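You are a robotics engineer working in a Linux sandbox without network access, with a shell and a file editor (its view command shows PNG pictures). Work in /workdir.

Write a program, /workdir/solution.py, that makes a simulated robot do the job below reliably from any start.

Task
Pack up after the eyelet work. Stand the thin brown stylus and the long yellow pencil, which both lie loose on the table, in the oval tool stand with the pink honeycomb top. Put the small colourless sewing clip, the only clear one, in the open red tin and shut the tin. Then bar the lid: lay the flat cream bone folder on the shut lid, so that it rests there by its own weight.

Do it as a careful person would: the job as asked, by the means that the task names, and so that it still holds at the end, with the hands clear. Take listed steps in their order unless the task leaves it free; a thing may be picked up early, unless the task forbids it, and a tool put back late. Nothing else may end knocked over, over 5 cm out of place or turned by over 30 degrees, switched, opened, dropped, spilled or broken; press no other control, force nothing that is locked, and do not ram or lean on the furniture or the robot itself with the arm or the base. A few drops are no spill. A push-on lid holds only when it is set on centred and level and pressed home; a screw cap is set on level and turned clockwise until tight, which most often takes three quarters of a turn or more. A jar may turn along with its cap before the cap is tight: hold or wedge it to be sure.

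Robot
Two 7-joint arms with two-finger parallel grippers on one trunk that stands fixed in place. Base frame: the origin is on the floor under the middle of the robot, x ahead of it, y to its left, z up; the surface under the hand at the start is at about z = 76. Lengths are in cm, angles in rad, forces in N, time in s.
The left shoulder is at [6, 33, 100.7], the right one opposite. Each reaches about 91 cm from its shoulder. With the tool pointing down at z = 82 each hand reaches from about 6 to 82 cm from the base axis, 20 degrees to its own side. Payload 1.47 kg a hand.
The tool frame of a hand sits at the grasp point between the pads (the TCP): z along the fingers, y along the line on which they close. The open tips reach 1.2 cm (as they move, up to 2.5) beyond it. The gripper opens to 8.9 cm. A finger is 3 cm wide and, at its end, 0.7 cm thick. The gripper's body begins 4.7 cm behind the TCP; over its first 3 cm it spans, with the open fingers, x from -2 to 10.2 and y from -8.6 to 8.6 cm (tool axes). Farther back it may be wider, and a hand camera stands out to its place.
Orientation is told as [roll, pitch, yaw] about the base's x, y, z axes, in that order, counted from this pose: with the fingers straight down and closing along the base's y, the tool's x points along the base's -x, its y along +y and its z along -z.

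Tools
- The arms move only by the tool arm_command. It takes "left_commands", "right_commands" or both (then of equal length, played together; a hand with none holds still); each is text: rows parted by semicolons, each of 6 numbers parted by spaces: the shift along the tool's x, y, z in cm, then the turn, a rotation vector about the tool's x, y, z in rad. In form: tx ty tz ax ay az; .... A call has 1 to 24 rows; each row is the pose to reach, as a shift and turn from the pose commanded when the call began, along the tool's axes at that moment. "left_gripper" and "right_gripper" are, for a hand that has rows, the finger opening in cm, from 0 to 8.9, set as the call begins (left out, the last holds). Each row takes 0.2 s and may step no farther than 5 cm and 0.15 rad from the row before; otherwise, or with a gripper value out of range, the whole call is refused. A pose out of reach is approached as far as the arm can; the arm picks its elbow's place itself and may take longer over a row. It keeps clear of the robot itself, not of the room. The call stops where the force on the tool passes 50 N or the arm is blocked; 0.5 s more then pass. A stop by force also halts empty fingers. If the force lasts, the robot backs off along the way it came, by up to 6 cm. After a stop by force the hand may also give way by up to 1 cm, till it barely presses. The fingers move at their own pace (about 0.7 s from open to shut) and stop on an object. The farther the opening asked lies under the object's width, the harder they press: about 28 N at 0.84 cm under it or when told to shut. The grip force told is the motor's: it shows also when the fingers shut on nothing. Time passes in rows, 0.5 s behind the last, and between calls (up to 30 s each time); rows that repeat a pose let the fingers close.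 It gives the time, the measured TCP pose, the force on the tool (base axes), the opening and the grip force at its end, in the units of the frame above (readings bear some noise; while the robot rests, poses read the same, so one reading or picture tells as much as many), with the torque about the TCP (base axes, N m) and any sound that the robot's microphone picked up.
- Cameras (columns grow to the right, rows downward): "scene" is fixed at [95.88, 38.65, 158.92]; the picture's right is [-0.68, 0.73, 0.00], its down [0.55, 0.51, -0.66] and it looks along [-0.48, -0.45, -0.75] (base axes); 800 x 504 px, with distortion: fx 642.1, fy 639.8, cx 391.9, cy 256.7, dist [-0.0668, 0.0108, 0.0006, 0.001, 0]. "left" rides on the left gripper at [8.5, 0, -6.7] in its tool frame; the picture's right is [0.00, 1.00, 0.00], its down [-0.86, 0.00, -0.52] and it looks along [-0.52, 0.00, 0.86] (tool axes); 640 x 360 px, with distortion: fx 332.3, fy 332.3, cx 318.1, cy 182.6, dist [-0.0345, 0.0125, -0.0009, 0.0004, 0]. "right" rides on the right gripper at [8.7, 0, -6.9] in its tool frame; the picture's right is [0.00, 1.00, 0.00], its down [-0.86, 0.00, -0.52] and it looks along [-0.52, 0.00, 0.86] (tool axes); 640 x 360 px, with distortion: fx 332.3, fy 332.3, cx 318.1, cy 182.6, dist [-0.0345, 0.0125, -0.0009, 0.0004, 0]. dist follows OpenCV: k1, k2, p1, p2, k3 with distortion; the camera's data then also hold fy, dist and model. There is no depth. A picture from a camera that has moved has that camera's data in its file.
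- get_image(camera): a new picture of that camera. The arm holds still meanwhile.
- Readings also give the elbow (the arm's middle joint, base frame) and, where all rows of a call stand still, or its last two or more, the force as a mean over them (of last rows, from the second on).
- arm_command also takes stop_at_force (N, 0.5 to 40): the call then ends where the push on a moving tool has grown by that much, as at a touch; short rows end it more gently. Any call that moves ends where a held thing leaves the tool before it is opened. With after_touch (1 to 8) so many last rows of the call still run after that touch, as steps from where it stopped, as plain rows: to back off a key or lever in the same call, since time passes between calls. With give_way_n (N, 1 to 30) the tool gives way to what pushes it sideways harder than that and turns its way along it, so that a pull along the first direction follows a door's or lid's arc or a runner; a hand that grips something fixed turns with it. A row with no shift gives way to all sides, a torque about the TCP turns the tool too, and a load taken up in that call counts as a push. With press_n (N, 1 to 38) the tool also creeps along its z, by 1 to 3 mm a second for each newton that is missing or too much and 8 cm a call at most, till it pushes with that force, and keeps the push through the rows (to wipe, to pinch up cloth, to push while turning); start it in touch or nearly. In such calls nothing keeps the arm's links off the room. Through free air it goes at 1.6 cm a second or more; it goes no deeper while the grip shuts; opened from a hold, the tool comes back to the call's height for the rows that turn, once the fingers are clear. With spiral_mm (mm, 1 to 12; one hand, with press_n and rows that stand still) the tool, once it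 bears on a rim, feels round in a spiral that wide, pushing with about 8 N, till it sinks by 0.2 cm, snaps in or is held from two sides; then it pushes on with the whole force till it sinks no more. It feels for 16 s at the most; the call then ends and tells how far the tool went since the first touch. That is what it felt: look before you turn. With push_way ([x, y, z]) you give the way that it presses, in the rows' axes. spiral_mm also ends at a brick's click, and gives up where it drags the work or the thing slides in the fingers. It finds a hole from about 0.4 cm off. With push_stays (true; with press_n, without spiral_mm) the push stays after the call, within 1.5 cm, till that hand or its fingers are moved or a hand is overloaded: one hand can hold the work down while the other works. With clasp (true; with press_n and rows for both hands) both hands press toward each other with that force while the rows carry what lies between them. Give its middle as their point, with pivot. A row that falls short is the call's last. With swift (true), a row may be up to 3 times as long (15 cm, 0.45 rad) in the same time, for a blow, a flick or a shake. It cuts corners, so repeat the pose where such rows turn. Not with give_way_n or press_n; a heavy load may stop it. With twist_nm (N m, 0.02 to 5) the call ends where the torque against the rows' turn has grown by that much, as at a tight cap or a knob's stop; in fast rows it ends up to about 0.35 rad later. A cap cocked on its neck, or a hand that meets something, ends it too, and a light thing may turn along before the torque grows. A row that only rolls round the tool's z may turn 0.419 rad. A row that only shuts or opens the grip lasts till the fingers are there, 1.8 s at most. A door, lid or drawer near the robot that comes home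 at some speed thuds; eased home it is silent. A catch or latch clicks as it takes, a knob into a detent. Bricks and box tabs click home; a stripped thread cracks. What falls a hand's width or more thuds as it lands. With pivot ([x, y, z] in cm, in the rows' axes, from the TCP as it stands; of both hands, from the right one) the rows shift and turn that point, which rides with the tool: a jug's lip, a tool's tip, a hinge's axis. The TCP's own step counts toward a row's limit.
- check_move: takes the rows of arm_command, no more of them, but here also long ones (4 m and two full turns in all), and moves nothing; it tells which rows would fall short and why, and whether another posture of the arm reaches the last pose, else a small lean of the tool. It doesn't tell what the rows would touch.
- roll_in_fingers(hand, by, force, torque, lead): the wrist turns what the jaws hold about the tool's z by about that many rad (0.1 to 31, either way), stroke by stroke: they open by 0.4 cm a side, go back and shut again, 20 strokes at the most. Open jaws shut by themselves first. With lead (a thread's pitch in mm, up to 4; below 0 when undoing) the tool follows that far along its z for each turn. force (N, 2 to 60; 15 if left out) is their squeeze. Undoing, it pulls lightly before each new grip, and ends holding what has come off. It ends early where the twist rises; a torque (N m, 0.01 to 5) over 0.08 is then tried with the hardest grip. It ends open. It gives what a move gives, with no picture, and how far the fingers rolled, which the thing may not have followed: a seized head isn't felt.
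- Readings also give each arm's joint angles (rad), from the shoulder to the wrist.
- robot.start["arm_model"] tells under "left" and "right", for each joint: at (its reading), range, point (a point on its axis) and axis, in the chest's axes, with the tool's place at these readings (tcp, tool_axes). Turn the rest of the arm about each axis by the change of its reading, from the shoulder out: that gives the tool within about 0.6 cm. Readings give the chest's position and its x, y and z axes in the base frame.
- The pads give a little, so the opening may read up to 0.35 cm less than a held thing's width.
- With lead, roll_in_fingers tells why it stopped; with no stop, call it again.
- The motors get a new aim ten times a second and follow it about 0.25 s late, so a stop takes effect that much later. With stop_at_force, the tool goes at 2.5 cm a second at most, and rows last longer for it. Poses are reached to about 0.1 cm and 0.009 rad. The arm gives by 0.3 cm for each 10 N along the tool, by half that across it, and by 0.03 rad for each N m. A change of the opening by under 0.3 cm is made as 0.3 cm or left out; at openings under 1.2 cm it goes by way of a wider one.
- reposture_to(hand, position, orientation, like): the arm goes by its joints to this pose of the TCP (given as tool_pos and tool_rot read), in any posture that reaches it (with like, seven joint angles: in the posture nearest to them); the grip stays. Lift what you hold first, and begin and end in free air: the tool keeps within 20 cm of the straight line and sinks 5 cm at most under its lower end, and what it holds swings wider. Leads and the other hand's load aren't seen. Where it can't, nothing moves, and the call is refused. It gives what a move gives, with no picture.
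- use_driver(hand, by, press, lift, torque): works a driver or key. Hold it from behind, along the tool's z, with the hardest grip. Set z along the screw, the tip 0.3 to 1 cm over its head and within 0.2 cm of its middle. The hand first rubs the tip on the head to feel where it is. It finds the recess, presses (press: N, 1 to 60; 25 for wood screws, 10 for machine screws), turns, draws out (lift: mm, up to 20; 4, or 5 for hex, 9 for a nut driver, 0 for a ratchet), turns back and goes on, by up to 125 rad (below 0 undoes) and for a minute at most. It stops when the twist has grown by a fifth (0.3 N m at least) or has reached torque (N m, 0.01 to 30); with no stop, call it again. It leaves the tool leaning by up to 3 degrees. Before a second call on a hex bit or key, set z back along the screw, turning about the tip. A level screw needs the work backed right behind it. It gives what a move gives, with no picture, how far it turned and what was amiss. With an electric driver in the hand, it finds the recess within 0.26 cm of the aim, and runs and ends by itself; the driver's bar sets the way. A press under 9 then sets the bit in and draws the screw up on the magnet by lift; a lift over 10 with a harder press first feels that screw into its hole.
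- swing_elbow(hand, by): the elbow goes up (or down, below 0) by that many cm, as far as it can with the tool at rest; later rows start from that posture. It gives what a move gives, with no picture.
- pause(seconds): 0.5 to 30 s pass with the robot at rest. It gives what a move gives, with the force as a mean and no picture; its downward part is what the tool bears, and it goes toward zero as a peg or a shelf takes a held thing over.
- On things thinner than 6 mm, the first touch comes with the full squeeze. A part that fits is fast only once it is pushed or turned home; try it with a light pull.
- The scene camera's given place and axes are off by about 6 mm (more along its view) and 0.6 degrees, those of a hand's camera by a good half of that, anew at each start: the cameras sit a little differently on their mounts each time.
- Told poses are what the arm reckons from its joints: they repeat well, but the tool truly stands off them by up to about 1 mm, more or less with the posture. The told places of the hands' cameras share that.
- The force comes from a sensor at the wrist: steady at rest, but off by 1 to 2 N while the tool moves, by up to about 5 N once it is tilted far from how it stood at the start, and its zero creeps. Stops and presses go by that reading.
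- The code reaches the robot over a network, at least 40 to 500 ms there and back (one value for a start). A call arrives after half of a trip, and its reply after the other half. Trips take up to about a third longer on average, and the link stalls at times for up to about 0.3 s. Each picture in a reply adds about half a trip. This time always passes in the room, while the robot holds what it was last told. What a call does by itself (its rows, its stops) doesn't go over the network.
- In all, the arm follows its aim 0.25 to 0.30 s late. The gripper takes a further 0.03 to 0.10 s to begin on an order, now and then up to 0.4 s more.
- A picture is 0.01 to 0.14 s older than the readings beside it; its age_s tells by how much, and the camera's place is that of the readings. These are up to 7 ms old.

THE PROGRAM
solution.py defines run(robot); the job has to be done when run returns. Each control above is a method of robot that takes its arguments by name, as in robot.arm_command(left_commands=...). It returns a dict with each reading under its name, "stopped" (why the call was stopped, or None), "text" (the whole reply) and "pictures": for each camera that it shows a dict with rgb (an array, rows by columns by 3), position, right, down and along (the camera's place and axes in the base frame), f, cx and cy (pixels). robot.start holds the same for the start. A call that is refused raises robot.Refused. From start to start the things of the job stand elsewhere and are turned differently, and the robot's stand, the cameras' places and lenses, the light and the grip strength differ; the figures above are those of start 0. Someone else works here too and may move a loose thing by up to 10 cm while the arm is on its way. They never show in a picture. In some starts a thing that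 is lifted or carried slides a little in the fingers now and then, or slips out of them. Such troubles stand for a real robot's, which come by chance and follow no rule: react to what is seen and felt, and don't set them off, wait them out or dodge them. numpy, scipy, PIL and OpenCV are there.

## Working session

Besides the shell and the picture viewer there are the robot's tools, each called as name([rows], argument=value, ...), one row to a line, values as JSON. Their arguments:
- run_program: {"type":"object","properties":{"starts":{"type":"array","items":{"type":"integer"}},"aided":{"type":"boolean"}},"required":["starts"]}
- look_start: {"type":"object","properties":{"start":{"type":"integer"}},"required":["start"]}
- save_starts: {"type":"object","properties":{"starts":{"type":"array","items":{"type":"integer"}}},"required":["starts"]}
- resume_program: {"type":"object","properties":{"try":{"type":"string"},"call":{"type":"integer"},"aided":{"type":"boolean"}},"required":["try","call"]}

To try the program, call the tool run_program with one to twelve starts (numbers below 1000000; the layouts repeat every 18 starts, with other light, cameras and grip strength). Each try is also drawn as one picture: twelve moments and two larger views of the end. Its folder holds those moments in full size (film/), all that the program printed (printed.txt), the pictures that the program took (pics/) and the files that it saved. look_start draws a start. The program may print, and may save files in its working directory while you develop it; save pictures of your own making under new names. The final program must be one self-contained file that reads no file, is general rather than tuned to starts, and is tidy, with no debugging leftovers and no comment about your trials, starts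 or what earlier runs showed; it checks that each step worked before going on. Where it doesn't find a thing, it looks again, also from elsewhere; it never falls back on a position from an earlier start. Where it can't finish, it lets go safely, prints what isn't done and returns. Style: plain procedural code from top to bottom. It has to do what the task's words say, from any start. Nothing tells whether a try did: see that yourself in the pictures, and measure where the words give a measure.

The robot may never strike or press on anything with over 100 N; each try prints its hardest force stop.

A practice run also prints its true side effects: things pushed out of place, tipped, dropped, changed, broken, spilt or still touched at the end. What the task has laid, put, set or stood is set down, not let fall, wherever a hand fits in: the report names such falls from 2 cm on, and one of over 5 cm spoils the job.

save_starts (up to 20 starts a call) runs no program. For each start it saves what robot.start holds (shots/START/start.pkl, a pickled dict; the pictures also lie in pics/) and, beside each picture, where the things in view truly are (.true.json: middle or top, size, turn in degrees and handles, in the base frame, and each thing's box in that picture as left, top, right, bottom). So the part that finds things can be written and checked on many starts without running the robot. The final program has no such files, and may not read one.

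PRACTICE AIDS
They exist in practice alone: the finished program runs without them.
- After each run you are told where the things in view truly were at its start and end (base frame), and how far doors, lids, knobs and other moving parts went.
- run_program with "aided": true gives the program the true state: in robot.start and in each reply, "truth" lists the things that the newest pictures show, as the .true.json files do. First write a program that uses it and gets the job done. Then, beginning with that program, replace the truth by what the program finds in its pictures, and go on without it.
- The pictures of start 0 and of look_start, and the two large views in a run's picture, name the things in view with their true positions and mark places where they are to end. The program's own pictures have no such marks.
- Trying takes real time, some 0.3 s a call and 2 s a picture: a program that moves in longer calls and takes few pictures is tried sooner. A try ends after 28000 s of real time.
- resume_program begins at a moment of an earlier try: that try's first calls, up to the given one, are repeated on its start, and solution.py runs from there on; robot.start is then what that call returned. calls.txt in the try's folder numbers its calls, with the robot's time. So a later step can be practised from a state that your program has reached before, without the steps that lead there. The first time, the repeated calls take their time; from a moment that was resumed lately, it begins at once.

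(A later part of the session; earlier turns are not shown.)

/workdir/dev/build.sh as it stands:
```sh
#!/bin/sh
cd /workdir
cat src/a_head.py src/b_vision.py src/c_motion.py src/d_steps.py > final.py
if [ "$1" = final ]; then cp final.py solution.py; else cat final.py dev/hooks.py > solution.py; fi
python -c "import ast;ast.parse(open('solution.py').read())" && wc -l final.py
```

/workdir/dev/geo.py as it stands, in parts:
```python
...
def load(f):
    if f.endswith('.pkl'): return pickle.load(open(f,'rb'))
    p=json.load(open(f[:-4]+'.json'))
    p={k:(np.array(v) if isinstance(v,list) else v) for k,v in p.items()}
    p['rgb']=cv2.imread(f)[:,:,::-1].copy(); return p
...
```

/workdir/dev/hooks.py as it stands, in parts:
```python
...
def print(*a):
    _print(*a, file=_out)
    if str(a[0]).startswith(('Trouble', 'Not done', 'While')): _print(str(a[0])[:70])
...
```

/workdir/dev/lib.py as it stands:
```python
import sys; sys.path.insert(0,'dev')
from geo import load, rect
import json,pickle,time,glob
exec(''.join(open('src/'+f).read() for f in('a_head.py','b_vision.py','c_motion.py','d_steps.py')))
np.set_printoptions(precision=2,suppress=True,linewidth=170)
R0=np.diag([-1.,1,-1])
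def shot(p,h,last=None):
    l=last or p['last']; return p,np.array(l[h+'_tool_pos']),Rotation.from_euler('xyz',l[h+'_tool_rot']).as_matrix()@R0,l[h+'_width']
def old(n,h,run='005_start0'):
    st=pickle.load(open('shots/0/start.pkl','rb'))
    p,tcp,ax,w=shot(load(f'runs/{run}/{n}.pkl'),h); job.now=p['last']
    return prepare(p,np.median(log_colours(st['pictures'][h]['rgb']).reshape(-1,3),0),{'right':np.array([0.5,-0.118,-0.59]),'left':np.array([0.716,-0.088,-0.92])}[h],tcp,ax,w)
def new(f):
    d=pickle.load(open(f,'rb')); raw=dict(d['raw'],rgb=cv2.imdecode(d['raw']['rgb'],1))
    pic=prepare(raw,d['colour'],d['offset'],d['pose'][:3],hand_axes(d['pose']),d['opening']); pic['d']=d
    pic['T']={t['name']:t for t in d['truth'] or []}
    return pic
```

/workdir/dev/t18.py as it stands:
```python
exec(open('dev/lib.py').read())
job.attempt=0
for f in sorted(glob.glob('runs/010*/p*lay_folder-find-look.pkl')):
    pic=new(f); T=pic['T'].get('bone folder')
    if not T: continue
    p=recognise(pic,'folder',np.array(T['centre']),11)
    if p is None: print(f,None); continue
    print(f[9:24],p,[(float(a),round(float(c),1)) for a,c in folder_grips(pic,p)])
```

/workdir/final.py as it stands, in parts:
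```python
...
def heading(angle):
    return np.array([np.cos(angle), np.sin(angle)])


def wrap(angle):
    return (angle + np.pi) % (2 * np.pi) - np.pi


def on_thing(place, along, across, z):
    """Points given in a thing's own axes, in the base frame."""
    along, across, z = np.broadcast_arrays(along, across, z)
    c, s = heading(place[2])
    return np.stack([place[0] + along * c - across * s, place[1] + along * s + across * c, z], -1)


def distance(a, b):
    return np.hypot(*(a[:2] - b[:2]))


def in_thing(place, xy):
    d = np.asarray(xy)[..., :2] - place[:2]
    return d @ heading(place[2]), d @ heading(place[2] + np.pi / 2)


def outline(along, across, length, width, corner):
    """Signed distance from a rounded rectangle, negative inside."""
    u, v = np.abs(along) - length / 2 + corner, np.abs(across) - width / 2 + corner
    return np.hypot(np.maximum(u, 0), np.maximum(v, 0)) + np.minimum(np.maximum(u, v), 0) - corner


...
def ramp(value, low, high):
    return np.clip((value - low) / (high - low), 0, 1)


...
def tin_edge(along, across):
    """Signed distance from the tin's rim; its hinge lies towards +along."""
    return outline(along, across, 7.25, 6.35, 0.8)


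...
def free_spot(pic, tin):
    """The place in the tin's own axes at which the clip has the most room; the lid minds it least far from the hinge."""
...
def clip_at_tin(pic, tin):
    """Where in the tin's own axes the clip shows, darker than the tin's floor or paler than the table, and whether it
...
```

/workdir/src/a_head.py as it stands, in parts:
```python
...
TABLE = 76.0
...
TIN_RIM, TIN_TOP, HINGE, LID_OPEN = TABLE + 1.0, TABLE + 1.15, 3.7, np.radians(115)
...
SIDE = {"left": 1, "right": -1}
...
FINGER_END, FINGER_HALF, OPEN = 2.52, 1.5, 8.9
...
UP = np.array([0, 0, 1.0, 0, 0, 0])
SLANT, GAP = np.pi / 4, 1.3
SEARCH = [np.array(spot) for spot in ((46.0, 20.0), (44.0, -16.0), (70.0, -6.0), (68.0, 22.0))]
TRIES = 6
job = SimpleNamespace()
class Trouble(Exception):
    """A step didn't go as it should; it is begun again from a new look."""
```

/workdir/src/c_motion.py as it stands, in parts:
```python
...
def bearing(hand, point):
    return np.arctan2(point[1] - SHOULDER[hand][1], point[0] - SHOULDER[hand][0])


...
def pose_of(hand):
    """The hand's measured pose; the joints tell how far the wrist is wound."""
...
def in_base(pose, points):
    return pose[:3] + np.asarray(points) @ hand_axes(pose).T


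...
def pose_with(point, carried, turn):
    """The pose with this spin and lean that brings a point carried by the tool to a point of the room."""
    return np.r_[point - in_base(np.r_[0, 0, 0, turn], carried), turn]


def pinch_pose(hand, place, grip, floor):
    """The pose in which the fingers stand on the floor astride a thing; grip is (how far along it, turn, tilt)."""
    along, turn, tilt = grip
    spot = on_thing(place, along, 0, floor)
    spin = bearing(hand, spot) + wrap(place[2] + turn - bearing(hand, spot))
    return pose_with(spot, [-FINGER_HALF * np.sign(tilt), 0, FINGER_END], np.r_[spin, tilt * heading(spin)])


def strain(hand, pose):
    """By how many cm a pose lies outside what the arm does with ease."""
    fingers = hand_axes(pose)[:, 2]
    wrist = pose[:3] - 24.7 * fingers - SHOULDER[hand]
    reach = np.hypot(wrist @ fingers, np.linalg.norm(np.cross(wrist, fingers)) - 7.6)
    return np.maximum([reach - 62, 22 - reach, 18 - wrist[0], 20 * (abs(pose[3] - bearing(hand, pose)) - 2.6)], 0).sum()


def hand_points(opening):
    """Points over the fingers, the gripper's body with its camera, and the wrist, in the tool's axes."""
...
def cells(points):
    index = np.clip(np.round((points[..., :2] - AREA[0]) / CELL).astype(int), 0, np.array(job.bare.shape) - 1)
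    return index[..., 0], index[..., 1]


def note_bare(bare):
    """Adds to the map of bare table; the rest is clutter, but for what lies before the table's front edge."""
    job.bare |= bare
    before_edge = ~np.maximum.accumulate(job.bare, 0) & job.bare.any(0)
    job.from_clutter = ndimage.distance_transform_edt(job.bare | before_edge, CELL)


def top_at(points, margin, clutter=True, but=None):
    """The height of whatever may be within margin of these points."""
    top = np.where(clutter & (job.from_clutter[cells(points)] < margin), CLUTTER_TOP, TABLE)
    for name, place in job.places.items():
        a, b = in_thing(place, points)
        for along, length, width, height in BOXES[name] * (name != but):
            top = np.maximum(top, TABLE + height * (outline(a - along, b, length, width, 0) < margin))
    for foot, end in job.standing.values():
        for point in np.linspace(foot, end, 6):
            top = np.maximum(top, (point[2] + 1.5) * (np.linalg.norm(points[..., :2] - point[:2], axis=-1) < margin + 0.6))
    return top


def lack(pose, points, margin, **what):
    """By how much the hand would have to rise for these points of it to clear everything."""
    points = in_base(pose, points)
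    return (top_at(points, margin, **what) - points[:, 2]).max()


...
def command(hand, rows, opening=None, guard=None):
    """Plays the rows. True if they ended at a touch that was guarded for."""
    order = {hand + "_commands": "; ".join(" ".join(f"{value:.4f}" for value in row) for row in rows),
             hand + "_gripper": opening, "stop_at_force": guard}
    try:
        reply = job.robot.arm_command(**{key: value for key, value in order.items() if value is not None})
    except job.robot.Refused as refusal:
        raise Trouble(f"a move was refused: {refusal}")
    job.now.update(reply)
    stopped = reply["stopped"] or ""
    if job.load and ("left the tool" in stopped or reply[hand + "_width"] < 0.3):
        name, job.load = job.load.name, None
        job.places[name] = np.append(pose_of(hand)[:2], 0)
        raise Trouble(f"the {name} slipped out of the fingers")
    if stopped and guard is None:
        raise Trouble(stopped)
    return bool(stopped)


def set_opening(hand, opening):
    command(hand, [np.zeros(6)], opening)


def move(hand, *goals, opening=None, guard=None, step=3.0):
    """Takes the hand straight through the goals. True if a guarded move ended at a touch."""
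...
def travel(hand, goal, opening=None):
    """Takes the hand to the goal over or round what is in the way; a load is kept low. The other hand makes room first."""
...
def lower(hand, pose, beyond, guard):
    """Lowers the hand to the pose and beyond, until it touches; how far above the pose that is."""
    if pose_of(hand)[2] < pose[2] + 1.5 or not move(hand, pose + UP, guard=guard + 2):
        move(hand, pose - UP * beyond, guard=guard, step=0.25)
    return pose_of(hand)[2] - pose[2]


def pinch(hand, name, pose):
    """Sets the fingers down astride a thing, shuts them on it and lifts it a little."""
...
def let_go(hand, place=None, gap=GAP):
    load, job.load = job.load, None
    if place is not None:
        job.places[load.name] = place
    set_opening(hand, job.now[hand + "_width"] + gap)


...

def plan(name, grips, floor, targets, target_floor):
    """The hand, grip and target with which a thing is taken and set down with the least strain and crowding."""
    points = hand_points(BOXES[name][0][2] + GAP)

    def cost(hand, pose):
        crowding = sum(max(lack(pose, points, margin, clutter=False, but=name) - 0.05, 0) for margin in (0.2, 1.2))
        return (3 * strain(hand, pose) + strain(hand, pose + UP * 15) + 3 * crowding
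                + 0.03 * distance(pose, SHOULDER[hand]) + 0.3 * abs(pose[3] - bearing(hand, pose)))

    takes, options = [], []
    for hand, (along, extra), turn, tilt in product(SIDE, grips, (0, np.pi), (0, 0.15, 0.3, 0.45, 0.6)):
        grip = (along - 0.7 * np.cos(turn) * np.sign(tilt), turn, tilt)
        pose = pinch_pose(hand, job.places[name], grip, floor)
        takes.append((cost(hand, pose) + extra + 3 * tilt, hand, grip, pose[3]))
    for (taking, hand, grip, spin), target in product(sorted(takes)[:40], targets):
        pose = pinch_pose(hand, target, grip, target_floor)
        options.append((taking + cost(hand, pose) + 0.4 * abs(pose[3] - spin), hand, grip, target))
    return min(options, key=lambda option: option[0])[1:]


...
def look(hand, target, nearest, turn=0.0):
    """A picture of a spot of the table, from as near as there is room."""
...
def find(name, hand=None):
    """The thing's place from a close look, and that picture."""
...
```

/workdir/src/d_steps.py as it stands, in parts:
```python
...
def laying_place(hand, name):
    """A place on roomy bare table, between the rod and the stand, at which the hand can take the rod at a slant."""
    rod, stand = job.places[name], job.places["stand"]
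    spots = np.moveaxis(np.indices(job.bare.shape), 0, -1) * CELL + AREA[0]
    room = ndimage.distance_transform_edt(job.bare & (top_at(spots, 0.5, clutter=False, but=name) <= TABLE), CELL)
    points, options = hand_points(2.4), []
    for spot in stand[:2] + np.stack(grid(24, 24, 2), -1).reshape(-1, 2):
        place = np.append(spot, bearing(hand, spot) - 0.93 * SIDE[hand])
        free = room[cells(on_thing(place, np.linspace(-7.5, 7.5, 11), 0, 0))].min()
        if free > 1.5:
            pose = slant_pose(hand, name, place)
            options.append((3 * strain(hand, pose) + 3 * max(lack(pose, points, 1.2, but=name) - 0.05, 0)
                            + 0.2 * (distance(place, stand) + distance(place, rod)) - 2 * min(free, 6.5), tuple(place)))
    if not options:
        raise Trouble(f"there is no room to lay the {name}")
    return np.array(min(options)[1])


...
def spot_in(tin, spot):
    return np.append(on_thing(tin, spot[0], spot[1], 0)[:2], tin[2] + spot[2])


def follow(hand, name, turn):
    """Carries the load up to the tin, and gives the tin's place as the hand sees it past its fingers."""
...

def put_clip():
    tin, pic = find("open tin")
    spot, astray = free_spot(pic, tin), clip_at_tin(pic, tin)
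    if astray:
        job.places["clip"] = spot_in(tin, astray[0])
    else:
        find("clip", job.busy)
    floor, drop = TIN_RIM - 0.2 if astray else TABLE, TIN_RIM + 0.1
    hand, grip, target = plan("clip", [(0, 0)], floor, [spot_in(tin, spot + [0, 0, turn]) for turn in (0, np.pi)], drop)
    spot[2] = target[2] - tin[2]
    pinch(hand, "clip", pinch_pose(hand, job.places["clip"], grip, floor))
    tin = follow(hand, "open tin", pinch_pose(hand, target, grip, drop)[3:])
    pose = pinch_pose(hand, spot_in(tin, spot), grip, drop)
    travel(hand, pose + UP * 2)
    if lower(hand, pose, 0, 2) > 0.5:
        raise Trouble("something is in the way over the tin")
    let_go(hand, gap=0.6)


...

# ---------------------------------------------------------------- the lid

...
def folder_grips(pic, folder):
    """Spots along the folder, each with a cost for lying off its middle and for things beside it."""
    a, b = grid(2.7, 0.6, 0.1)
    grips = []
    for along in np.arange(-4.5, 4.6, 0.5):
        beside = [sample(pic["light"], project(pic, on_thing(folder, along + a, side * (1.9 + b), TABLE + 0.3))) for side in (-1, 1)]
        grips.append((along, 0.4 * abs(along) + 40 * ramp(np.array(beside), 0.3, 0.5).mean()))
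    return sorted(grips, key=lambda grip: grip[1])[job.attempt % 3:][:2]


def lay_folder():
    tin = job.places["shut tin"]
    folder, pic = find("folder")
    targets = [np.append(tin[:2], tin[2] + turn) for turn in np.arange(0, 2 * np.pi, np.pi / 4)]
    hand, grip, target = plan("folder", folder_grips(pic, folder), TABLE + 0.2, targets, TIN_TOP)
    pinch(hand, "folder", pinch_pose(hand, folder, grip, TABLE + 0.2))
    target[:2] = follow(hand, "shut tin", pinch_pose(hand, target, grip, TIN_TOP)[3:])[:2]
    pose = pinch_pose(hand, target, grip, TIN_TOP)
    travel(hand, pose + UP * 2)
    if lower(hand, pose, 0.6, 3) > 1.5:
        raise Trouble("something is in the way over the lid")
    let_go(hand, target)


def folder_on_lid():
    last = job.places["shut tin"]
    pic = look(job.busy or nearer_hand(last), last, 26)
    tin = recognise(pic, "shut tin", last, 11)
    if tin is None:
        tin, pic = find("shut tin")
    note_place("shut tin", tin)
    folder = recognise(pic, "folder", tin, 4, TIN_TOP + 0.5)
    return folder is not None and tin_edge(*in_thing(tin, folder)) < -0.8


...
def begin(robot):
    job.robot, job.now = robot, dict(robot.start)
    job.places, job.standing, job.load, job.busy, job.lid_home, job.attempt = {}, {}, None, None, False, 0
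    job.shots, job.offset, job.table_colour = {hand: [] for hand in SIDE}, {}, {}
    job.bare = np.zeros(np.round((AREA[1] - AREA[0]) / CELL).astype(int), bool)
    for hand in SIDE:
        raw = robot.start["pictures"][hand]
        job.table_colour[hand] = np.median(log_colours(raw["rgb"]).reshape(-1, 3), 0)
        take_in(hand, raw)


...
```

View /tmp/a.png

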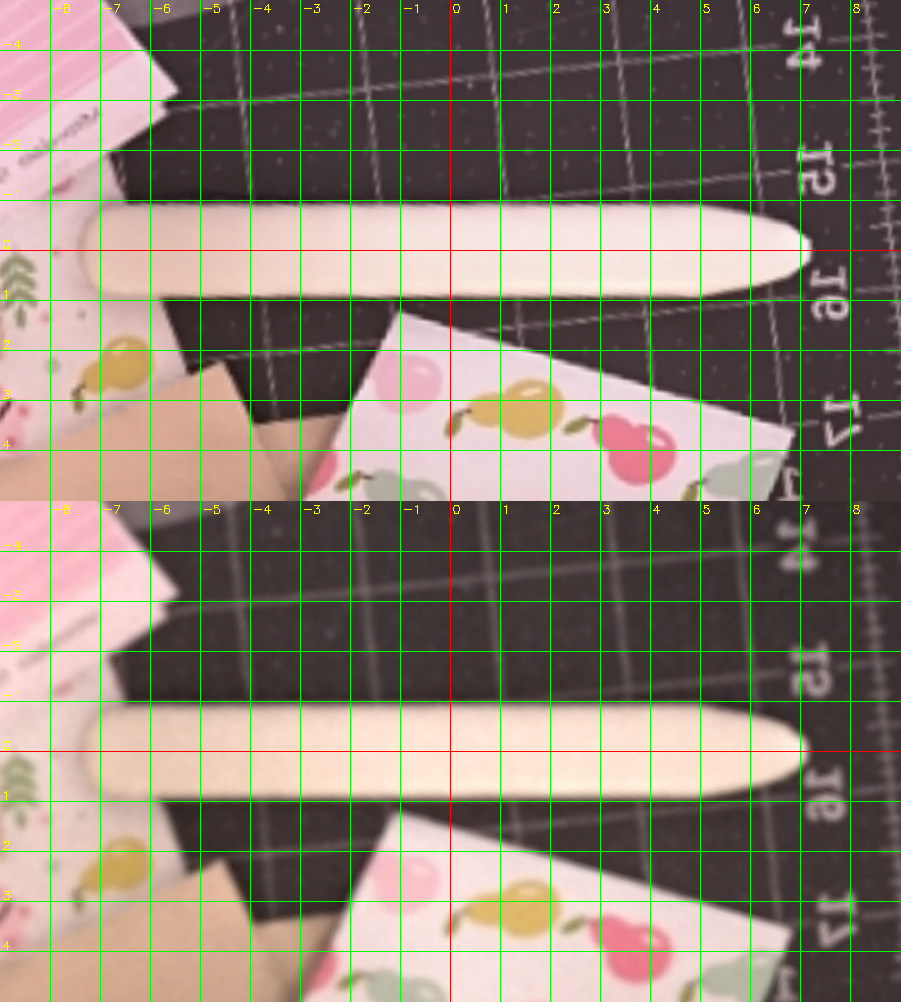

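```bash
cd /workdir; sed -n 244,292p runs/015_start11/log.txt | cut -c1-230; echo; sed -n 280,302p runs/015_start17/log.txt | cut -c1-230; python - <<'E'
import pickle
d=pickle.load(open('/workdir/runs/015_start18/p24_lay_folder-find-look.pkl','rb'))
for t in d['truth']: print(t)
E
```

```text
   284.0 lay_folder/pinch/lower/move r 1 [ 69.07 -16.55  79.66   0.1   -0.    -0.  ] w 3.15 F [-0.4, -0.5, 0.0]   
   285.9 lay_folder/pinch/lower/move r 7 [ 69.09 -16.62  78.74   0.1    0.     0.  ] w 3.15 F [-0.4, -0.2, 0.5] stopped in row  
     lower 0.02
   286.9 lay_folder/pinch/set_opening r 1 [ 69.09 -16.61  78.78   0.1    0.     0.  ] w 1.85 F [-0.8, -0.2, 0.8]   
   287.9 lay_folder/pinch/set_opening r 1 [ 69.1  -16.61  78.78   0.1    0.     0.  ] w 1.85 F [-0.8, -0.7, 2.3]   
   289.3 lay_folder/pinch/move r 4 [ 69.08 -16.64  80.27   0.1    0.     0.  ] w 1.85 F [-0.6, -0.2, -0.6]   ([73.6, -16.2, 78.0], -174.0, 1)
   291.0 lay_folder/follow/travel/move r 4 [ 69.1  -16.6   85.24   0.1    0.     0.  ] w 1.85 F [-0.7, -0.2, -0.5]   ([73.7, -16.1, 83.0], -174.0, 1)
  MOVED bone folder [73.7, -16.1, 83.0] -174.0 -> [48.2, 16.5, 76.3] -154.0 0
   294.6 lay_folder/follow/travel/move r 14 [48.54  8.61 87.88  0.78  0.    0.  ] w 0.0 F [-0.3, -0.6, -0.4] stopped in row  
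Trouble: the folder slipped out of the fingers
   295.9 folder_on_lid/look/travel/move r 3 [48.52  8.59 94.69  0.78  0.   -0.  ] w 0.0 F [-0.7, -0.2, -0.5]   
   298.5 folder_on_lid/look/travel/move r 6 [47.39  7.52 94.77  0.78  0.38  0.38] w 8.88 F [-1.0, -0.2, -0.2]   
   300.3 folder_on_lid/look/travel/move r 2 [47.25  7.39 91.66  0.77  0.38  0.38] w 8.88 F [-0.9, 0.3, -0.4]   
  PIC p25_folder_on_lid-look offset [-0.13 -0.13 -0.4 ] real 522
     match ('shut tin', array([50.11,  9.97,  1.57]), 0.85)
     recognise ('shut tin', array([50.11,  9.97,  1.57]), ([50.0, 9.9, 76.5], -90.0, 0))
     match ('folder', array([48.19, 16.14,  3.6 ]), 0.93)
     recognise ('folder', array([48.19, 16.14,  3.6 ]), ([48.2, 16.5, 76.3], -154.0, 0))
   302.2 lay_folder/find/look/travel/park/travel/move r 2 [47.28  7.44 97.49  0.78  0.38  0.38] w 8.88 F [-0.7, -0.1, -0.4]   
   305.7 lay_folder/find/look/travel/park/travel/move r 14 [ 34.8  -38.01  99.9   -0.     0.01   0.  ] w 8.88 F [-0.8, 0.2, -0.6]   
   308.3 lay_folder/find/look/travel/move l 10 [48.11  8.82 93.12 -0.52  0.3  -0.17] w 8.88 F [0.1, -0.8, 0.2]   
  PIC p26_lay_folder-find-look offset [-0.01  0.3   0.2 ] real 533
     match ('folder', array([48.15, 16.37,  3.6 ]), 0.98)
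     recognise ('folder', array([48.15, 16.37,  3.6 ]), ([48.2, 16.5, 76.3], -154.0, 0))
   310.5 lay_folder/find/look/travel/move l 4 [48.7  16.23 93.2  -0.38  0.27 -0.11] w 8.88 F [-0.5, -0.2, -0.3]   
  PIC p27_lay_folder-find-look offset [-0.01  0.3   0.2 ] real 539
     match ('folder', array([48.14, 16.55,  3.6 ]), 0.98)
     recognise ('folder', array([48.14, 16.55,  3.6 ]), ([48.2, 16.5, 76.3], -154.0, 0))
     plan ('left', (np.float64(-0.5), 3.141592653589793, 0), array([50.11,  9.97,  3.14]))
   314.6 lay_folder/pinch/travel/move l 10 [48.66 16.7  82.67  0.46  0.   -0.  ] w 3.2 F [-0.6, -0.4, 0.0]   
   316.4 lay_folder/pinch/lower/move l 1 [48.56 16.84 79.7   0.46  0.   -0.  ] w 3.2 F [-0.1, -0.7, 0.1]   
   318.4 lay_folder/pinch/lower/move l 7 [48.53 16.77 78.51  0.46 -0.    0.  ] w 3.2 F [-0.5, -0.4, 0.5] stopped in row  
     lower -0.21
   319.4 lay_folder/pinch/set_opening l 1 [48.55 16.76 78.55  0.47 -0.    0.  ] w 1.85 F [0.0, -0.8, 1.2]   
   320.9 lay_folder/pinch/set_opening l 1 [48.57 16.77 78.55  0.47 -0.    0.  ] w 1.85 F [-0.2, -0.2, 2.6]   
   322.3 lay_folder/pinch/move l 4 [48.58 16.75 79.99  0.47 -0.    0.  ] w 1.85 F [-0.3, -0.5, -0.2]   ([48.2, 16.5, 77.7], -153.0, 1)
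   323.2 lay_folder/follow/travel/move l 1 [48.53 16.77 81.4   0.47 -0.    0.  ] w 1.85 F [-0.2, -0.5, -0.2]   ([48.1, 16.6, 79.1], -153.0, 1)
  MOVED bone folder [48.1, 16.6, 79.1] -153.0 -> [48.8, 8.1, 77.6] 155.0 179
   324.5 lay_folder/follow/travel/move l 5 [48.28 11.09 86.72  0.07  0.    0.  ] w 0.0 F [-0.2, -0.2, 0.0] stopped in row  
Trouble: the folder slipped out of the fingers
   325.3 folder_on_lid/look/travel/move l 1 [48.29 11.09 89.35  0.08  0.    0.  ] w 0.0 F [0.2, -0.3, 0.5]   
   327.6 folder_on_lid/look/travel/move l 8 [49.35 10.35 92.1  -0.48  0.32 -0.17] w 8.88 F [-0.5, -0.5, 0.5]   
  PIC p28_folder_on_lid-look offset [-0.01  0.3   0.2 ] real 567
     match ('shut tin', array([50.01, 10.11,  1.59]), 0.65)
     recognise ('shut tin', array([50.01, 10.11,  1.59]), ([50.0, 10.0, 76.5], -90.0, 0))
     match ('folder', array([48.8 ,  8.17,  2.7 ]), 0.98)
     recognise ('folder', array([48.8 ,  8.17,  2.7 ]), ([48.8, 8.1, 77.6], 155.0, 179))
Done: lay the folder on the lid
   330.9 park/travel/move l 10 [35.03 38.06 99.96 -0.    0.01  0.  ] w 8.88 F [-0.2, -0.4, 0.1]   

   316.3 lay_folder/pinch/travel/move r 3 [ 63.92 -26.66  82.66   0.1    0.    -0.  ] w 3.15 F [0.0, -0.1, -0.2]   
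   318.1 lay_folder/pinch/lower/move r 1 [ 63.91 -26.76  79.73   0.1   -0.    -0.  ] w 3.15 F [0.3, 0.0, 0.0]   
   320.1 lay_folder/pinch/lower/move r 7 [ 63.92 -26.63  78.67   0.1   -0.    -0.  ] w 3.15 F [-0.1, -0.1, 0.1] stopped in row  
     lower -0.05
   321.4 lay_folder/pinch/set_opening r 1 [ 63.88 -26.68  78.72   0.1    0.     0.01] w 1.84 F [1.6, -0.9, 2.5]   
   322.6 lay_folder/pinch/set_opening r 1 [ 63.89 -26.7   78.72   0.1    0.     0.01] w 1.84 F [0.3, -0.8, 2.6]   
   324.1 lay_folder/pinch/move r 4 [ 63.85 -26.64  80.2    0.1    0.     0.01] w 1.84 F [0.1, 0.1, -0.3]   ([68.6, -26.1, 78.0], -174.0, 0)
   325.6 lay_folder/follow/travel/move r 4 [ 63.9  -26.64  85.19   0.1    0.     0.01] w 1.84 F [0.3, 0.1, -0.7]   ([68.6, -26.1, 83.0], -174.0, 0)
   329.5 lay_folder/follow/travel/move r 16 [41.92  0.45 87.96  0.44  0.   -0.  ] w 1.84 F [0.5, -0.1, -0.6]   ([46.2, 2.5, 85.8], -155.0, 1)
  PIC p29_lay_folder-follow offset [ 0.25  0.04 -0.23] real 566
     match ('shut tin', array([43.73,  1.07,  1.23]), 0.51)
     recognise ('shut tin', array([43.73,  1.07,  1.23]), ([43.8, 1.2, 76.5], -110.0, 0))
  MOVED bone folder [46.2, 2.5, 85.8] -155.0 -> [43.8, 0.7, 77.5] -103.0 0
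   331.6 lay_folder/travel/move r 4 [39.68 -0.85 81.68  0.44 -0.01 -0.  ] w 0.0 F [0.2, 0.0, 0.1] stopped in row  
Trouble: the folder slipped out of the fingers
   333.1 folder_on_lid/look/travel/move r 4 [39.66 -0.89 91.12  0.44 -0.01 -0.  ] w 0.0 F [0.6, -0.1, -0.3]   
   335.0 folder_on_lid/look/travel/move r 6 [42.9   0.34 92.13  0.74  0.28  0.25] w 8.88 F [0.3, -0.2, -0.4]   
  PIC p30_folder_on_lid-look offset [ 0.25  0.04 -0.23] real 578
     match ('shut tin', array([43.74,  1.07,  1.23]), 0.74)
     recognise ('shut tin', array([43.74,  1.07,  1.23]), ([43.8, 1.2, 76.5], -110.0, 0))
     match ('folder', array([43.75,  0.56,  4.48]), 0.95)
     recognise ('folder', array([43.75,  0.56,  4.48]), ([43.8, 0.7, 77.5], -103.0, 0))
Done: lay the folder on the lid
{'name': 'pencil', 'centre': [60.0, -10.9, 83.9], 'size': [0.7, 0.7, 15.0], 'yaw': 163.0, 'tilt': 3, 'foot_top_z': [76.4, 91.4]}
{'name': 'tool stand', 'centre': [60.0, -8.0, 77.7], 'size': [10.3, 5.4, 3.4], 'yaw': -90.0, 'tilt': 0, 'foot_top_z': [76.0, 79.4]}
{'name': 'embossing stylus', 'centre': [59.3, -5.4, 82.9], 'size': [0.6, 0.6, 13.0], 'yaw': 170.0, 'tilt': 4, 'foot_top_z': [76.4, 89.4]}
{'name': 'sewing clip', 'centre': [53.3, 8.2, 76.7], 'size': [2.7, 1.0, 0.6], 'yaw': -60.0, 'tilt': 13, 'foot_top_z': [76.1, 77.3]}
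{'name': 'eyelet tin', 'centre': [54.9, 9.9, 76.5], 'size': [7.4, 6.5, 1.0], 'yaw': -90.0, 'tilt': 0, 'foot_top_z': [76.0, 77.0]}
{'name': 'tin lid', 'centre': [54.9, 9.9, 77.2], 'handles': [[54.9, 6.2, 77.3]], 'moves': 'turns', 'axis': [-1.0, 0.0, 0.0], 'pivot': [55.0, 13.6, 77.1], 'now': 1.1, 'shut_open': [0.0, 115.0]}
{'name': 'bone folder', 'centre': [78.6, -16.1, 76.5], 'size': [14.5, 1.8, 0.6], 'yaw': -174.0, 'tilt': 0, 'foot_top_z': [76.2, 76.8]}
{'name': 'pear card', 'centre': [77.5, -21.8, 77.6], 'size': [9.0, 7.2, 0.0], 'yaw': 23.0, 'tilt': 22, 'foot_top_z': [76.2, 79.0]}
{'name': 'offcut card', 'centre': [77.9, -27.1, 76.0], 'size': [3.5, 2.3, 0.0], 'yaw': 19.0, 'tilt': 0, 'foot_top_z': [76.0, 76.0]}
{'name': 'punch pliers', 'centre': [86.3, -24.7, 77.5], 'size': [19.2, 6.8, 2.2], 'yaw': 22.0, 'tilt': 2, 'foot_top_z': [76.2, 78.8]}
{'name': 'luggage tag', 'centre': [87.5, -22.7, 76.3], 'size': [13.7, 6.8, 0.0], 'yaw': 178.0, 'tilt': 2, 'foot_top_z': [76.2, 76.4]}
{'name': 'offcut card', 'centre': [87.7, -12.2, 76.4], 'size': [7.2, 4.0, 0.0], 'yaw': 154.0, 'tilt': 0, 'foot_top_z': [76.4, 76.4]}
{'name': 'offcut card', 'centre': [87.9, -12.5, 76.4], 'size': [6.8, 4.2, 0.0], 'yaw': 153.0, 'tilt': 0, 'foot_top_z': [76.3, 76.4]}
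{'name': 'luggage tag', 'centre': [88.6, -23.4, 76.4], 'size': [13.9, 6.8, 0.0], 'yaw': 159.0, 'tilt': 2, 'foot_top_z': [76.2, 76.6]}
{'name': 'ruler', 'centre': [81.6, -32.1, 76.2], 'size': [32.5, 2.8, 0.1], 'yaw': -33.0, 'tilt': 1, 'foot_top_z': [76.0, 76.3]}
{'name': 'glue bottle', 'centre': [80.1, 1.4, 78.2], 'size': [3.8, 3.8, 14.8], 'yaw': 146.0, 'tilt': 89, 'foot_top_z': [76.2, 80.3]}
```

```bash
cd /workdir; for d in runs/006_start5 runs/010_start{4,7,9,10,12,13}; do echo "== $d"; grep "recognise ('clip'" $d/printed.txt | cut -c1-120 | head -5; done; tail -30 runs/015_start21/printed.txt; ls runs/015_start21 | grep -v pkl; head -20 runs/015_start21/calls.txt
```

```text
== runs/006_start5
     recognise ('clip', array([55.97, 32.17,  1.61]), ([76.7, 15.2, 76.5], 4.0, 2))
     recognise ('clip', array([60.52, 15.36,  2.59]), ([76.7, 15.2, 76.5], 4.0, 2))
     recognise ('clip', array([60.51, 15.34,  2.6 ]), ([76.7, 15.2, 76.5], 4.0, 2))
     recognise ('clip', None, ([76.7, 15.2, 76.5], 4.0, 2))
     recognise ('clip', array([80.55,  0.46,  3.07]), ([76.7, 15.2, 76.5], 4.0, 2))
== runs/010_start4
     recognise ('clip', array([50.94, 32.03,  1.62]), ([51.0, 32.0, 76.3], -90.0, 0))
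     recognise ('clip', array([50.87, 32.1 ,  1.65]), ([51.0, 32.0, 76.3], -87.0, 0))
     recognise ('clip', array([44.42, 33.83,  2.34]), ([44.4, 33.7, 76.3], -48.0, 0))
     recognise ('clip', array([44.36, 33.84,  2.34]), ([44.4, 33.7, 76.3], -48.0, 0))
== runs/010_start7
     recognise ('clip', array([50.93, 17.07,  1.6 ]), ([51.0, 17.0, 76.3], -90.0, 0))
     recognise ('clip', array([42.31, 16.95,  2.62]), ([42.3, 16.9, 76.3], -32.0, 0))
     recognise ('clip', array([42.21, 16.97,  2.58]), ([42.3, 16.9, 76.3], -32.0, 0))
     recognise ('clip', array([42.25, 17.07,  2.58]), ([42.3, 17.0, 76.3], -32.0, 0))
     recognise ('clip', array([42.25, 17.1 ,  2.58]), ([42.4, 17.0, 76.3], -32.0, 0))
== runs/010_start9
     recognise ('clip', array([46.04, 27.07,  1.63]), ([46.0, 27.0, 76.3], -90.0, 0))
     recognise ('clip', array([46.22, 27.22,  1.67]), ([46.2, 27.1, 76.3], -87.0, 0))
     recognise ('clip', array([46.26, 27.34,  1.71]), ([46.3, 27.2, 76.3], -85.0, 0))
     recognise ('clip', array([46.4 , 27.39,  1.75]), ([46.4, 27.2, 76.3], -83.0, 0))
     recognise ('clip', array([40.64, 26.45,  2.59]), ([40.8, 26.2, 76.3], -37.0, 0))
== runs/010_start10
== runs/010_start12
== runs/010_start13
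Trouble: the fingers didn't get the clip
Trouble: the tin isn't where it was
Trouble: the open tin wasn't found
Trouble: the open tin wasn't found
Trouble: the open tin wasn't found
Trouble: the open tin wasn't found
Trouble: the open tin wasn't found
Trouble: the open tin wasn't found
Trouble: the open tin wasn't found
Trouble: the open tin wasn't found
Trouble: the open tin wasn't found
Not done: put the clip in the tin
Not done: shut the tin
Not done: lay the folder on the lid
calls.txt
film
film.png
log.txt
pics
printed.txt
solution.py
1 5.3 s arm_command
2 7.3 s arm_command
3 12.6 s arm_command
4 14.1 s arm_command
5 14.3 s get_image
6 17.1 s arm_command
7 19.5 s arm_command
8 19.6 s get_image
9 21.8 s arm_command
10 22.0 s get_image
11 37.7 s arm_command
12 37.8 s get_image
13 41.1 s arm_command
14 41.3 s get_image
15 44.8 s arm_command
16 46.8 s arm_command
17 48.8 s arm_command
18 49.9 s arm_command
19 51.5 s arm_command
20 52.5 s arm_command
```

```bash
cd /workdir; python - <<'E'
import re
p='src/c_motion.py'; s=open(p).read()
s=s.replace('''    spin = bearing(hand, spot) + wrap(place[2] + turn - bearing(hand, spot))
    return pose_with(spot, [-FINGER_HALF''','''    spin = bearing(hand, spot) + wrap(place[2] + turn - bearing(hand, spot))
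    spot[:2] -= heading(spin) * np.sign(tilt) * ramp(tilt, SLANT, 0)     # a tilted pad bears a little ahead of its corner
    return pose_with(spot, [-FINGER_HALF''')
s=s.replace('''TABLE + height * (outline(a - along, b, length, width, 0) < margin))''','''TABLE + height * (outline(a - along, b, length, width, 0) < margin))''')
s=s.replace('''def top_at(points, margin, clutter=True, but=None):''','''def top_at(points, margin, clutter=True, but=()):''')
s=s.replace('''BOXES[name] * (name != but):
            top =''','''BOXES[name] * (name not in but):
            top =''')
s=s.replace('''clutter=False, but=name)''','''clutter=False, but=[name])''')
s=s.replace('''    for hand, (along, extra), turn, tilt in product(SIDE, grips, (0, np.pi), (0, 0.15, 0.3, 0.45, 0.6)):
        grip = (along - 0.7 * np.cos(turn) * np.sign(tilt), turn, tilt)
''','''    for hand, (along, extra), turn, tilt in product(SIDE, grips, (0, np.pi), tilts):
        grip = (along, turn, tilt)
''')
s=s.replace('''def plan(name, grips, floor, targets, target_floor):''','''def plan(name, grips, floor, targets, target_floor, tilts=TILTS):''')
s=s.replace('''        job.places[name] = np.append(pose_of(hand)[:2], 0)
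''','''        job.places[name], job.set_down[name] = np.append(pose_of(hand)[:2], 0), False
''')
s=s.replace('''    load, job.load = job.load, None
    if place is not None:''','''    load, job.load = job.load, None
    job.set_down[load.name] = True
    if place is not None:''')
open(p,'w').write(s)

p='src/a_head.py'; s=open(p).read()
s=s.replace('''SLANT, GAP = np.pi / 4, 1.3
''','''SLANT, TILTS, GAP = np.pi / 4, (0, 0.15, 0.3, 0.45, 0.6), 1.3
''')
open(p,'w').write(s)

p='src/d_steps.py'; s=open(p).read()
s=s.replace('''clutter=False, but=name)''','''clutter=False, but=[name])''').replace('''1.2, but=name)''','''1.2, but=[name])''')
old=s[s.index('def put_clip():'):s.index('# ---------------------------------------------------------------- the lid')]
new='''def room_at_tin(points):
    """How near these points come to the open tin, to the space over it and to the back of its lid."""
    (a, b), height = in_thing(job.places["open tin"], points), points[:, 2] - TIN_RIM
    c, s = heading(LID_OPEN)
    behind = np.maximum(a - HINGE, 0) * s + np.maximum(height, 0) * c
    return np.max([np.abs(b) - 3.3, -HINGE - a, height - 7 * ramp(a, 1.5, HINGE), behind - 0.2], 0).min()


def draw_out_clip():
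    """Where there is no room to take the clip from above, the fingers slide in at a slant and draw it out."""
    clip, options = job.places["clip"], []
    for hand, turn, tilt in product(SIDE, np.arange(0, 2 * np.pi, np.pi / 12), (0.6, 0.8, 1.0)):
        opening = np.abs(heading(turn)) @ [1.0, 2.7] + GAP
        pose, points = pinch_pose(hand, clip, (0, turn, tilt), TABLE), hand_points(opening)
        back = np.r_[-6 * heading(pose[3]), 0, 0, 0, 0]
        room = min(room_at_tin(in_base(pose + share * back, points)) for share in (0, 0.25, 0.5))
        free = max(lack(pose, points, 0.8, clutter=False, but=["clip", "open tin"]), lack(pose + back, points, 1, but=["clip"])) < 0.1
        if room > 0.4 and free and job.bare[cells(clip[:2] + 1.4 * back[:2])]:
            cost = 2 * (strain(hand, pose) + strain(hand, pose + back)) + abs(np.sin(2 * turn)) + tilt - 2 * min(room, 1.8)
            options.append((cost, hand, opening, pose, back))
    if not options:
        raise Trouble("there is no room to get at the clip")
    _, hand, opening, pose, back = min(options, key=lambda option: option[0])
    travel(hand, pose + back + UP * 2, opening)
    pose[2] += lower(hand, pose + back, 0.7, 2) + 0.15
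    move(hand, pose + back, pose, guard=3, step=0.5)
    set_opening(hand, 0)
    move(hand, pose + back, step=0.5)
    set_opening(hand, opening)
    job.places["clip"] = clip + back[:3]


def put_clip():
    tin, pic = find("open tin")
    spot, astray = free_spot(pic, tin), "clip" in job.set_down and clip_at_tin(pic, tin)
    floor, drop = TIN_RIM - 0.2 if astray else TABLE, TIN_RIM + 0.1
    for _ in range(3):
        job.places["clip"] = spot_in(tin, astray[0]) if astray else find("clip", job.busy)[0]
        hand, grip, target = plan("clip", [(0, 0)], floor, [spot_in(tin, spot + [0, 0, turn]) for turn in (0, np.pi)], drop)
        pose = pinch_pose(hand, job.places["clip"], grip, floor)
        if astray or lack(pose, hand_points(1 + GAP), 0.6, clutter=False, but=["clip"]) < 0.1:
            break
        draw_out_clip()
    else:
        raise Trouble("there is no room to take the clip")
    spot[2] = target[2] - tin[2]
    pinch(hand, "clip", pose)
    tin = follow(hand, "open tin", pinch_pose(hand, target, grip, drop)[3:])
    pose = pinch_pose(hand, spot_in(tin, spot), grip, drop)
    travel(hand, pose + UP * 2)
    if lower(hand, pose, 0, 2) > 0.5:
        raise Trouble("something is in the way over the tin")
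    let_go(hand, gap=0.6)


def clip_in_tin():
    if "clip" not in job.set_down:
        return False
    tin, pic = find("open tin", job.busy)
    seen = clip_at_tin(pic, tin)
    if seen:
        job.places.pop("clip", None)
    return bool(seen and seen[1])


'''
s=s.replace(old,new)
s=s.replace('''    for along in np.arange(-4.5, 4.6, 0.5):''','''    for along in np.arange(-3.5, 3.6, 0.5):''')
s=s.replace('''    hand, grip, target = plan("folder", folder_grips(pic, folder), TABLE + 0.2, targets, TIN_TOP)
    pinch(hand, "folder", pinch_pose(hand, folder, grip, TABLE + 0.2))''','''    floor = TIN_TOP if tin_edge(*in_thing(tin, folder)) < 0 else TABLE + 0.2
    hand, grip, target = plan("folder", folder_grips(pic, folder), floor, targets, TIN_TOP, TILTS[1:])
    pinch(hand, "folder", pinch_pose(hand, folder, grip, floor))''')
s=s.replace('''    return folder is not None and tin_edge(*in_thing(tin, folder)) < -0.8''','''    return job.set_down.get("folder") and folder is not None and distance(folder, tin) < 1.5''')
s=s.replace('''    job.places, job.standing, job.load, job.busy, job.lid_home, job.attempt = {}, {}, None, None, False, 0
''','''    job.places, job.standing, job.set_down = {}, {}, {}
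    job.load, job.busy, job.lid_home, job.attempt = None, None, False, 0
''')
open(p,'w').write(s)
E
grep -n "but=" src/*.py; dev/build.sh; python dev/t18.py 2>&1 | tail -20
```

```text
src/c_motion.py:78:def top_at(points, margin, clutter=True, but=()):
src/c_motion.py:228:        crowding = sum(max(lack(pose, points, margin, clutter=False, but=[name]) - 0.05, 0) for margin in (0.2, 1.2))
src/d_steps.py:9:    room = ndimage.distance_transform_edt(job.bare & (top_at(spots, 0.5, clutter=False, but=[name]) <= TABLE), CELL)
src/d_steps.py:16:            options.append((3 * strain(hand, pose) + 3 * max(lack(pose, points, 1.2, but=[name]) - 0.05, 0)
src/d_steps.py:207:        free = max(lack(pose, points, 0.8, clutter=False, but=["clip", "open tin"]), lack(pose + back, points, 1, but=["clip"])) < 0.1
src/d_steps.py:231:        if astray or lack(pose, hand_points(1 + GAP), 0.6, clutter=False, but=["clip"]) < 0.1:
1192 final.py
start12/p24_lay [ 83.34 -26.26   3.25] [(3.5, 4.4), (3.0, 5.4)]
start12/p26_lay [ 78.85 -21.46   3.53] [(-0.5, 0.3), (-1.0, 0.4)]
start12/p27_lay [ 78.88 -21.47   3.53] [(-1.0, 0.4), (-0.5, 0.5)]
start13/p22_lay [ 83.55 -26.15   0.11] [(-3.5, 4.6), (-3.0, 5.6)]
start14/p24_lay [ 68.83 -26.14   0.11] [(-3.5, 5.3), (-3.0, 6.5)]
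start14/p25_lay [ 68.75 -26.14   0.11] [(-3.5, 4.7), (-3.0, 5.8)]
start14/p27_lay [ 68.37 -24.89   0.12] [(0.0, 1.0), (-2.5, 1.1)]
start2/p24_lay_ [ 73.7  -11.14   0.11] [(-3.5, 4.7), (-3.0, 5.8)]
start2/p27_lay_ [ 73.5  -10.96   3.24] [(-3.0, 6.1), (-3.5, 6.6)]
start2/p29_lay_ [63.74  7.34  3.13] [(1.0, 0.4), (0.5, 0.4)]
start2/p30_lay_ [63.71  7.31  3.13] [(1.0, 0.4), (0.5, 0.5)]
start4/p33_lay_ [73.64 -6.16  0.11] [(-3.5, 4.9), (-3.0, 6.0)]
start6/p28_lay_ [ 73.46 -16.09   3.24] [(3.5, 4.3), (3.0, 5.3)]
start7/p36_lay_ [ 73.62 -21.02   3.25] [(3.5, 4.2), (3.0, 5.2)]
start9/p39_lay_ [ 68.77 -11.16   0.11] [(-3.5, 4.6), (-3.0, 5.6)]
start9/p42_lay_ [ 68.72 -11.08   3.26] [(3.5, 6.1), (-3.0, 6.4)]
start9/p45_lay_ [ 68.67 -11.     3.26] [(-3.0, 6.5), (-3.5, 7.3)]
start9/p48_lay_ [ 68.81 -10.92   0.12] [(3.0, 5.9), (2.5, 6.6)]
start9/p51_lay_ [ 68.69 -10.83   0.11] [(3.0, 6.5), (2.5, 7.3)]
start9/p54_lay_ [ 68.52 -10.94   3.23] [(3.5, 8.5), (-3.0, 8.6)]
```

```bash
cd /workdir; sed -i 's/\[job.attempt % 3:\]\[:2\]/[job.attempt \/\/ 2:][:2]/' src/d_steps.py; cat > dev/t21.py <<'E'
exec(open('dev/lib.py').read())
class Stop(Exception): pass
def travel(hand,pose,opening=None): raise Stop(hand,pose,opening)
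rng=np.random.default_rng(1)
for run in sys.argv[2:]:
    d=pickle.load(open(sorted(glob.glob(f'runs/{run}/p*put_clip-find-look.pkl'))[1],'rb'))
    job.places=dict(d['places']); job.standing=d['standing']; job.bare=d['bare'].copy(); note_bare(job.bare)
    tin=job.places['open tin']; c0=job.places['clip'].copy(); n=[0,0,0]
    print(run,tin,c0)
    for k in range(int(sys.argv[1])):
        while True:
            r,a=rng.uniform(3,10),rng.uniform(0,2*np.pi)
            c=np.r_[c0[:2]+r*heading(a),rng.uniform(-np.pi,np.pi)]
            pts=on_thing(c,[-1.35,-1.35,1.35,1.35,0,0],[-.5,.5,.5,-.5,.5,-.5],0)
            A,B=in_thing(tin,pts)
            if outline(A-0.3,B,8,6.5,0).min()>0.5: break
        job.places['clip']=c; t=time.time()
        hand,grip,target=plan('clip',[(0,0)],TABLE,[spot_in(tin,np.array([-1.6,1.6,.5+turn])) for turn in (0,np.pi)],TIN_RIM+.1)
        pose=pinch_pose(hand,c,grip,TABLE)
        tl=lack(pinch_pose(hand,target,grip,TIN_RIM+.1),hand_points(1+GAP),0.4,clutter=False,but=['clip'])
        if tl>0.1: print('   target crowded',tl)
        if lack(pose,hand_points(1+GAP),0.6,clutter=False,but=['clip'])<0.1: n[0]+=1; continue
        try: draw_out_clip()
        except Stop as e:
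            n[1]+=1; h,p,o=e.args; print('  out',np.array(in_thing(tin,c)),round(wrap(c[2]-tin[2]),2),h,p,round(o,1),'strain',round(strain(h,p-UP*2),1),round(time.time()-t,1))
        except Trouble as e:
            n[2]+=1; print('  NONE',np.array(in_thing(tin,c)),round(wrap(c[2]-tin[2]),2))
    print(n)
E
python dev/t21.py 50 015_start17 015_start23
```

```text
015_start17 [44.77 -0.02  1.56] [45.78 11.95  1.6 ]
  out [ 8.79 -1.01] -1.32 left [44.11 15.86 80.62 -1.33  0.24 -0.97] 4.0 strain 0.0 0.6
  NONE [ 6.84 -2.23] -2.8
  out [6.44 5.44] 1.06 right [34.82 10.98 80.93 -0.78  0.43 -0.42] 3.0 strain 0.0 0.4
  out [11.37  2.3 ] -1.82 left [44.26 17.91 80.83 -1.83 -0.2  -0.77] 4.0 strain 0.0 0.6
  out [9.3  1.23] 0.65 right [39.21 15.13 80.62 -0.93  0.6  -0.8 ] 2.3 strain 0.0 0.7
  out [ 8.34 -2.66] -0.41 left [50.46 14.97 80.62 -1.99 -0.41 -0.91] 2.3 strain 0.0 0.5
  NONE [ 5.11 -5.09] -2.93
  out [8.5  1.94] 0.35 left [42.27 15.78 80.62 -1.49  0.08 -1.  ] 3.0 strain 0.0 0.5
  out [9.16 0.53] 1.07 left [46.09 16.23 80.62 -1.82 -0.24 -0.97] 4.2 strain 0.0 0.5
  out [ 7.3 -1.5] 2.91 left [46.17 14.57 80.62 -1.55  0.02 -1.  ] 3.0 strain 0.0 0.5
  out [9.19 1.57] -2.32 left [44.92 16.3  80.62 -1.8  -0.23 -0.97] 4.1 strain 0.0 0.5
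  out [5.24 5.15] 0.39 right [33.92  9.79 80.62 -0.67  0.78 -0.62] 3.5 strain 6.4 0.5
  out [10.48  4.26] 2.81 left [43.01 17.39 80.62 -1.91 -0.33 -0.94] 2.3 strain 0.0 0.5
  out [6.84 2.07] -1.84 left [42.86 14.14 80.62 -1.59 -0.02 -1.  ] 4.2 strain 0.0 0.5
  NONE [ 6.   -4.76] -0.14
  out [15.6  -1.99] -2.92 left [45.51 21.84 80.93 -1.36  0.13 -0.59] 2.3 strain 0.0 0.4
  out [7.17 5.86] 1.06 right [35.26 13.5  80.62 -1.04  0.51 -0.86] 3.5 strain 0.0 0.7
  out [10.58  7.34] 2.51 right [33.49 15.62 80.93 -0.9   0.37 -0.47] 4.2 strain 0.0 0.7
  out [14.66  2.47] 3.03 left [43.14 21.03 80.93 -1.68 -0.07 -0.6 ] 2.3 strain 0.0 0.7
[31, 16, 3]
015_start23 [54.87 19.98  1.57] [55.94 32.22  1.57]
  out [7.95 2.41] -2.32 left [52.19 35.24 80.62 -1.53  0.04 -1.  ] 3.9 strain 0.0 0.6
  NONE [ 6.71 -1.44] 1.74
  NONE [ 6.72 -2.55] -0.91
  out [ 7.33 -2.09] -3.13 left [56.91 34.62 80.62 -1.56  0.01 -1.  ] 2.3 strain 0.0 0.4
  out [11.42 -4.5 ] -1.32 left [57.69 37.95 80.83 -1.32  0.2  -0.77] 4.0 strain 0.0 0.8
  out [10.7   7.21] -0.87 left [43.52 35.59 80.93 -0.87  0.39 -0.46] 4.0 strain 0.0 0.8
  out [7.55 4.86] 1.78 left [48.46 34.68 80.62 -1.36  0.21 -0.98] 4.0 strain 0.0 0.7
  NONE [6.72 1.31] 2.55
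  out [5.64 5.75] 2.3 left [44.82 30.39 80.93 -0.84  0.4  -0.45] 4.0 strain 0.0 0.7
  out [13.04  2.64] 2.15 left [48.54 38.69 80.83 -0.99  0.44 -0.67] 4.0 strain 0.0 0.8
  out [7.28 4.46] 1.77 left [48.95 34.42 80.62 -1.37  0.2  -0.98] 4.0 strain 0.0 0.6
  out [10.7   3.63] -1.21 left [48.86 37.01 80.83 -1.21  0.28 -0.75] 4.0 strain 0.0 0.6
  out [11.83 -5.01] 1.59 left [59.77 38.58 80.83 -1.55  0.01 -0.8 ] 4.0 strain 0.0 0.7
[37, 10, 3]
```

```bash
cd /workdir; python - <<'E'
p='src/d_steps.py'; s=open(p).read()
old=s[s.index('def draw_out_clip():'):s.index('    if not options:\n        raise Trouble("there is no room to get')]
new='''def draw_out_clip():
    """Where there is no room to take the clip from above, the fingers slide in at a slant and draw it out."""
    clip, options = job.places["clip"], []
    for hand, turn, tilt, short in product(SIDE, np.arange(0, 2 * np.pi, np.pi / 12), (0.6, 0.8, 1.0), (0, 0.8)):
        opening = np.abs(heading(turn)) @ [1.0, 2.7] + GAP
        pose, points = pinch_pose(hand, clip, (-short * np.cos(turn), turn, tilt), TABLE), hand_points(opening)
        back = np.r_[-7 * heading(pose[3]), 0, 0, 0, 0]
        room = min(room_at_tin(in_base(pose + share * back, points)) for share in (0, 0.25, 0.5))
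        if room > 0.3 and max(lack(pose, points, 0.8, clutter=False, but=["clip", "open tin"]),
                              lack(pose + back, points, 0.8, clutter=False, but=["clip"])) < 0.1:
            cost = (2 * (strain(hand, pose) + strain(hand, pose + back)) + lack(pose + back, points, 1, but=["clip"])
                    + 8 * (not job.bare[cells(clip + back[:3])]) + abs(np.sin(2 * turn)) + tilt + short - 2 * min(room, 1.8))
            options.append((cost, hand, opening, pose, back))
'''
s=s.replace(old,new)
open(p,'w').write(s)
E
python dev/t21.py 60 015_start17 015_start23 015_start13 | awk '/NONE|^\[|^015|crowd/ || $(NF-1)>0'
```

```text
015_start17 [44.77 -0.02  1.56] [45.78 11.95  1.6 ]
  NONE [ 6.46 -1.33] 1.74
[38, 21, 1]
015_start23 [54.87 19.98  1.57] [55.94 32.22  1.57]
  out [ 5.44 -4.98] -2.47 left [64.64 32.28 80.62 -2.2  -0.59 -0.81] 4.2 strain 5.1 0.6
[46, 14, 0]
015_start13 [59.81 -0.05  1.57] [61.04 12.15  1.57]
[43, 17, 0]
```

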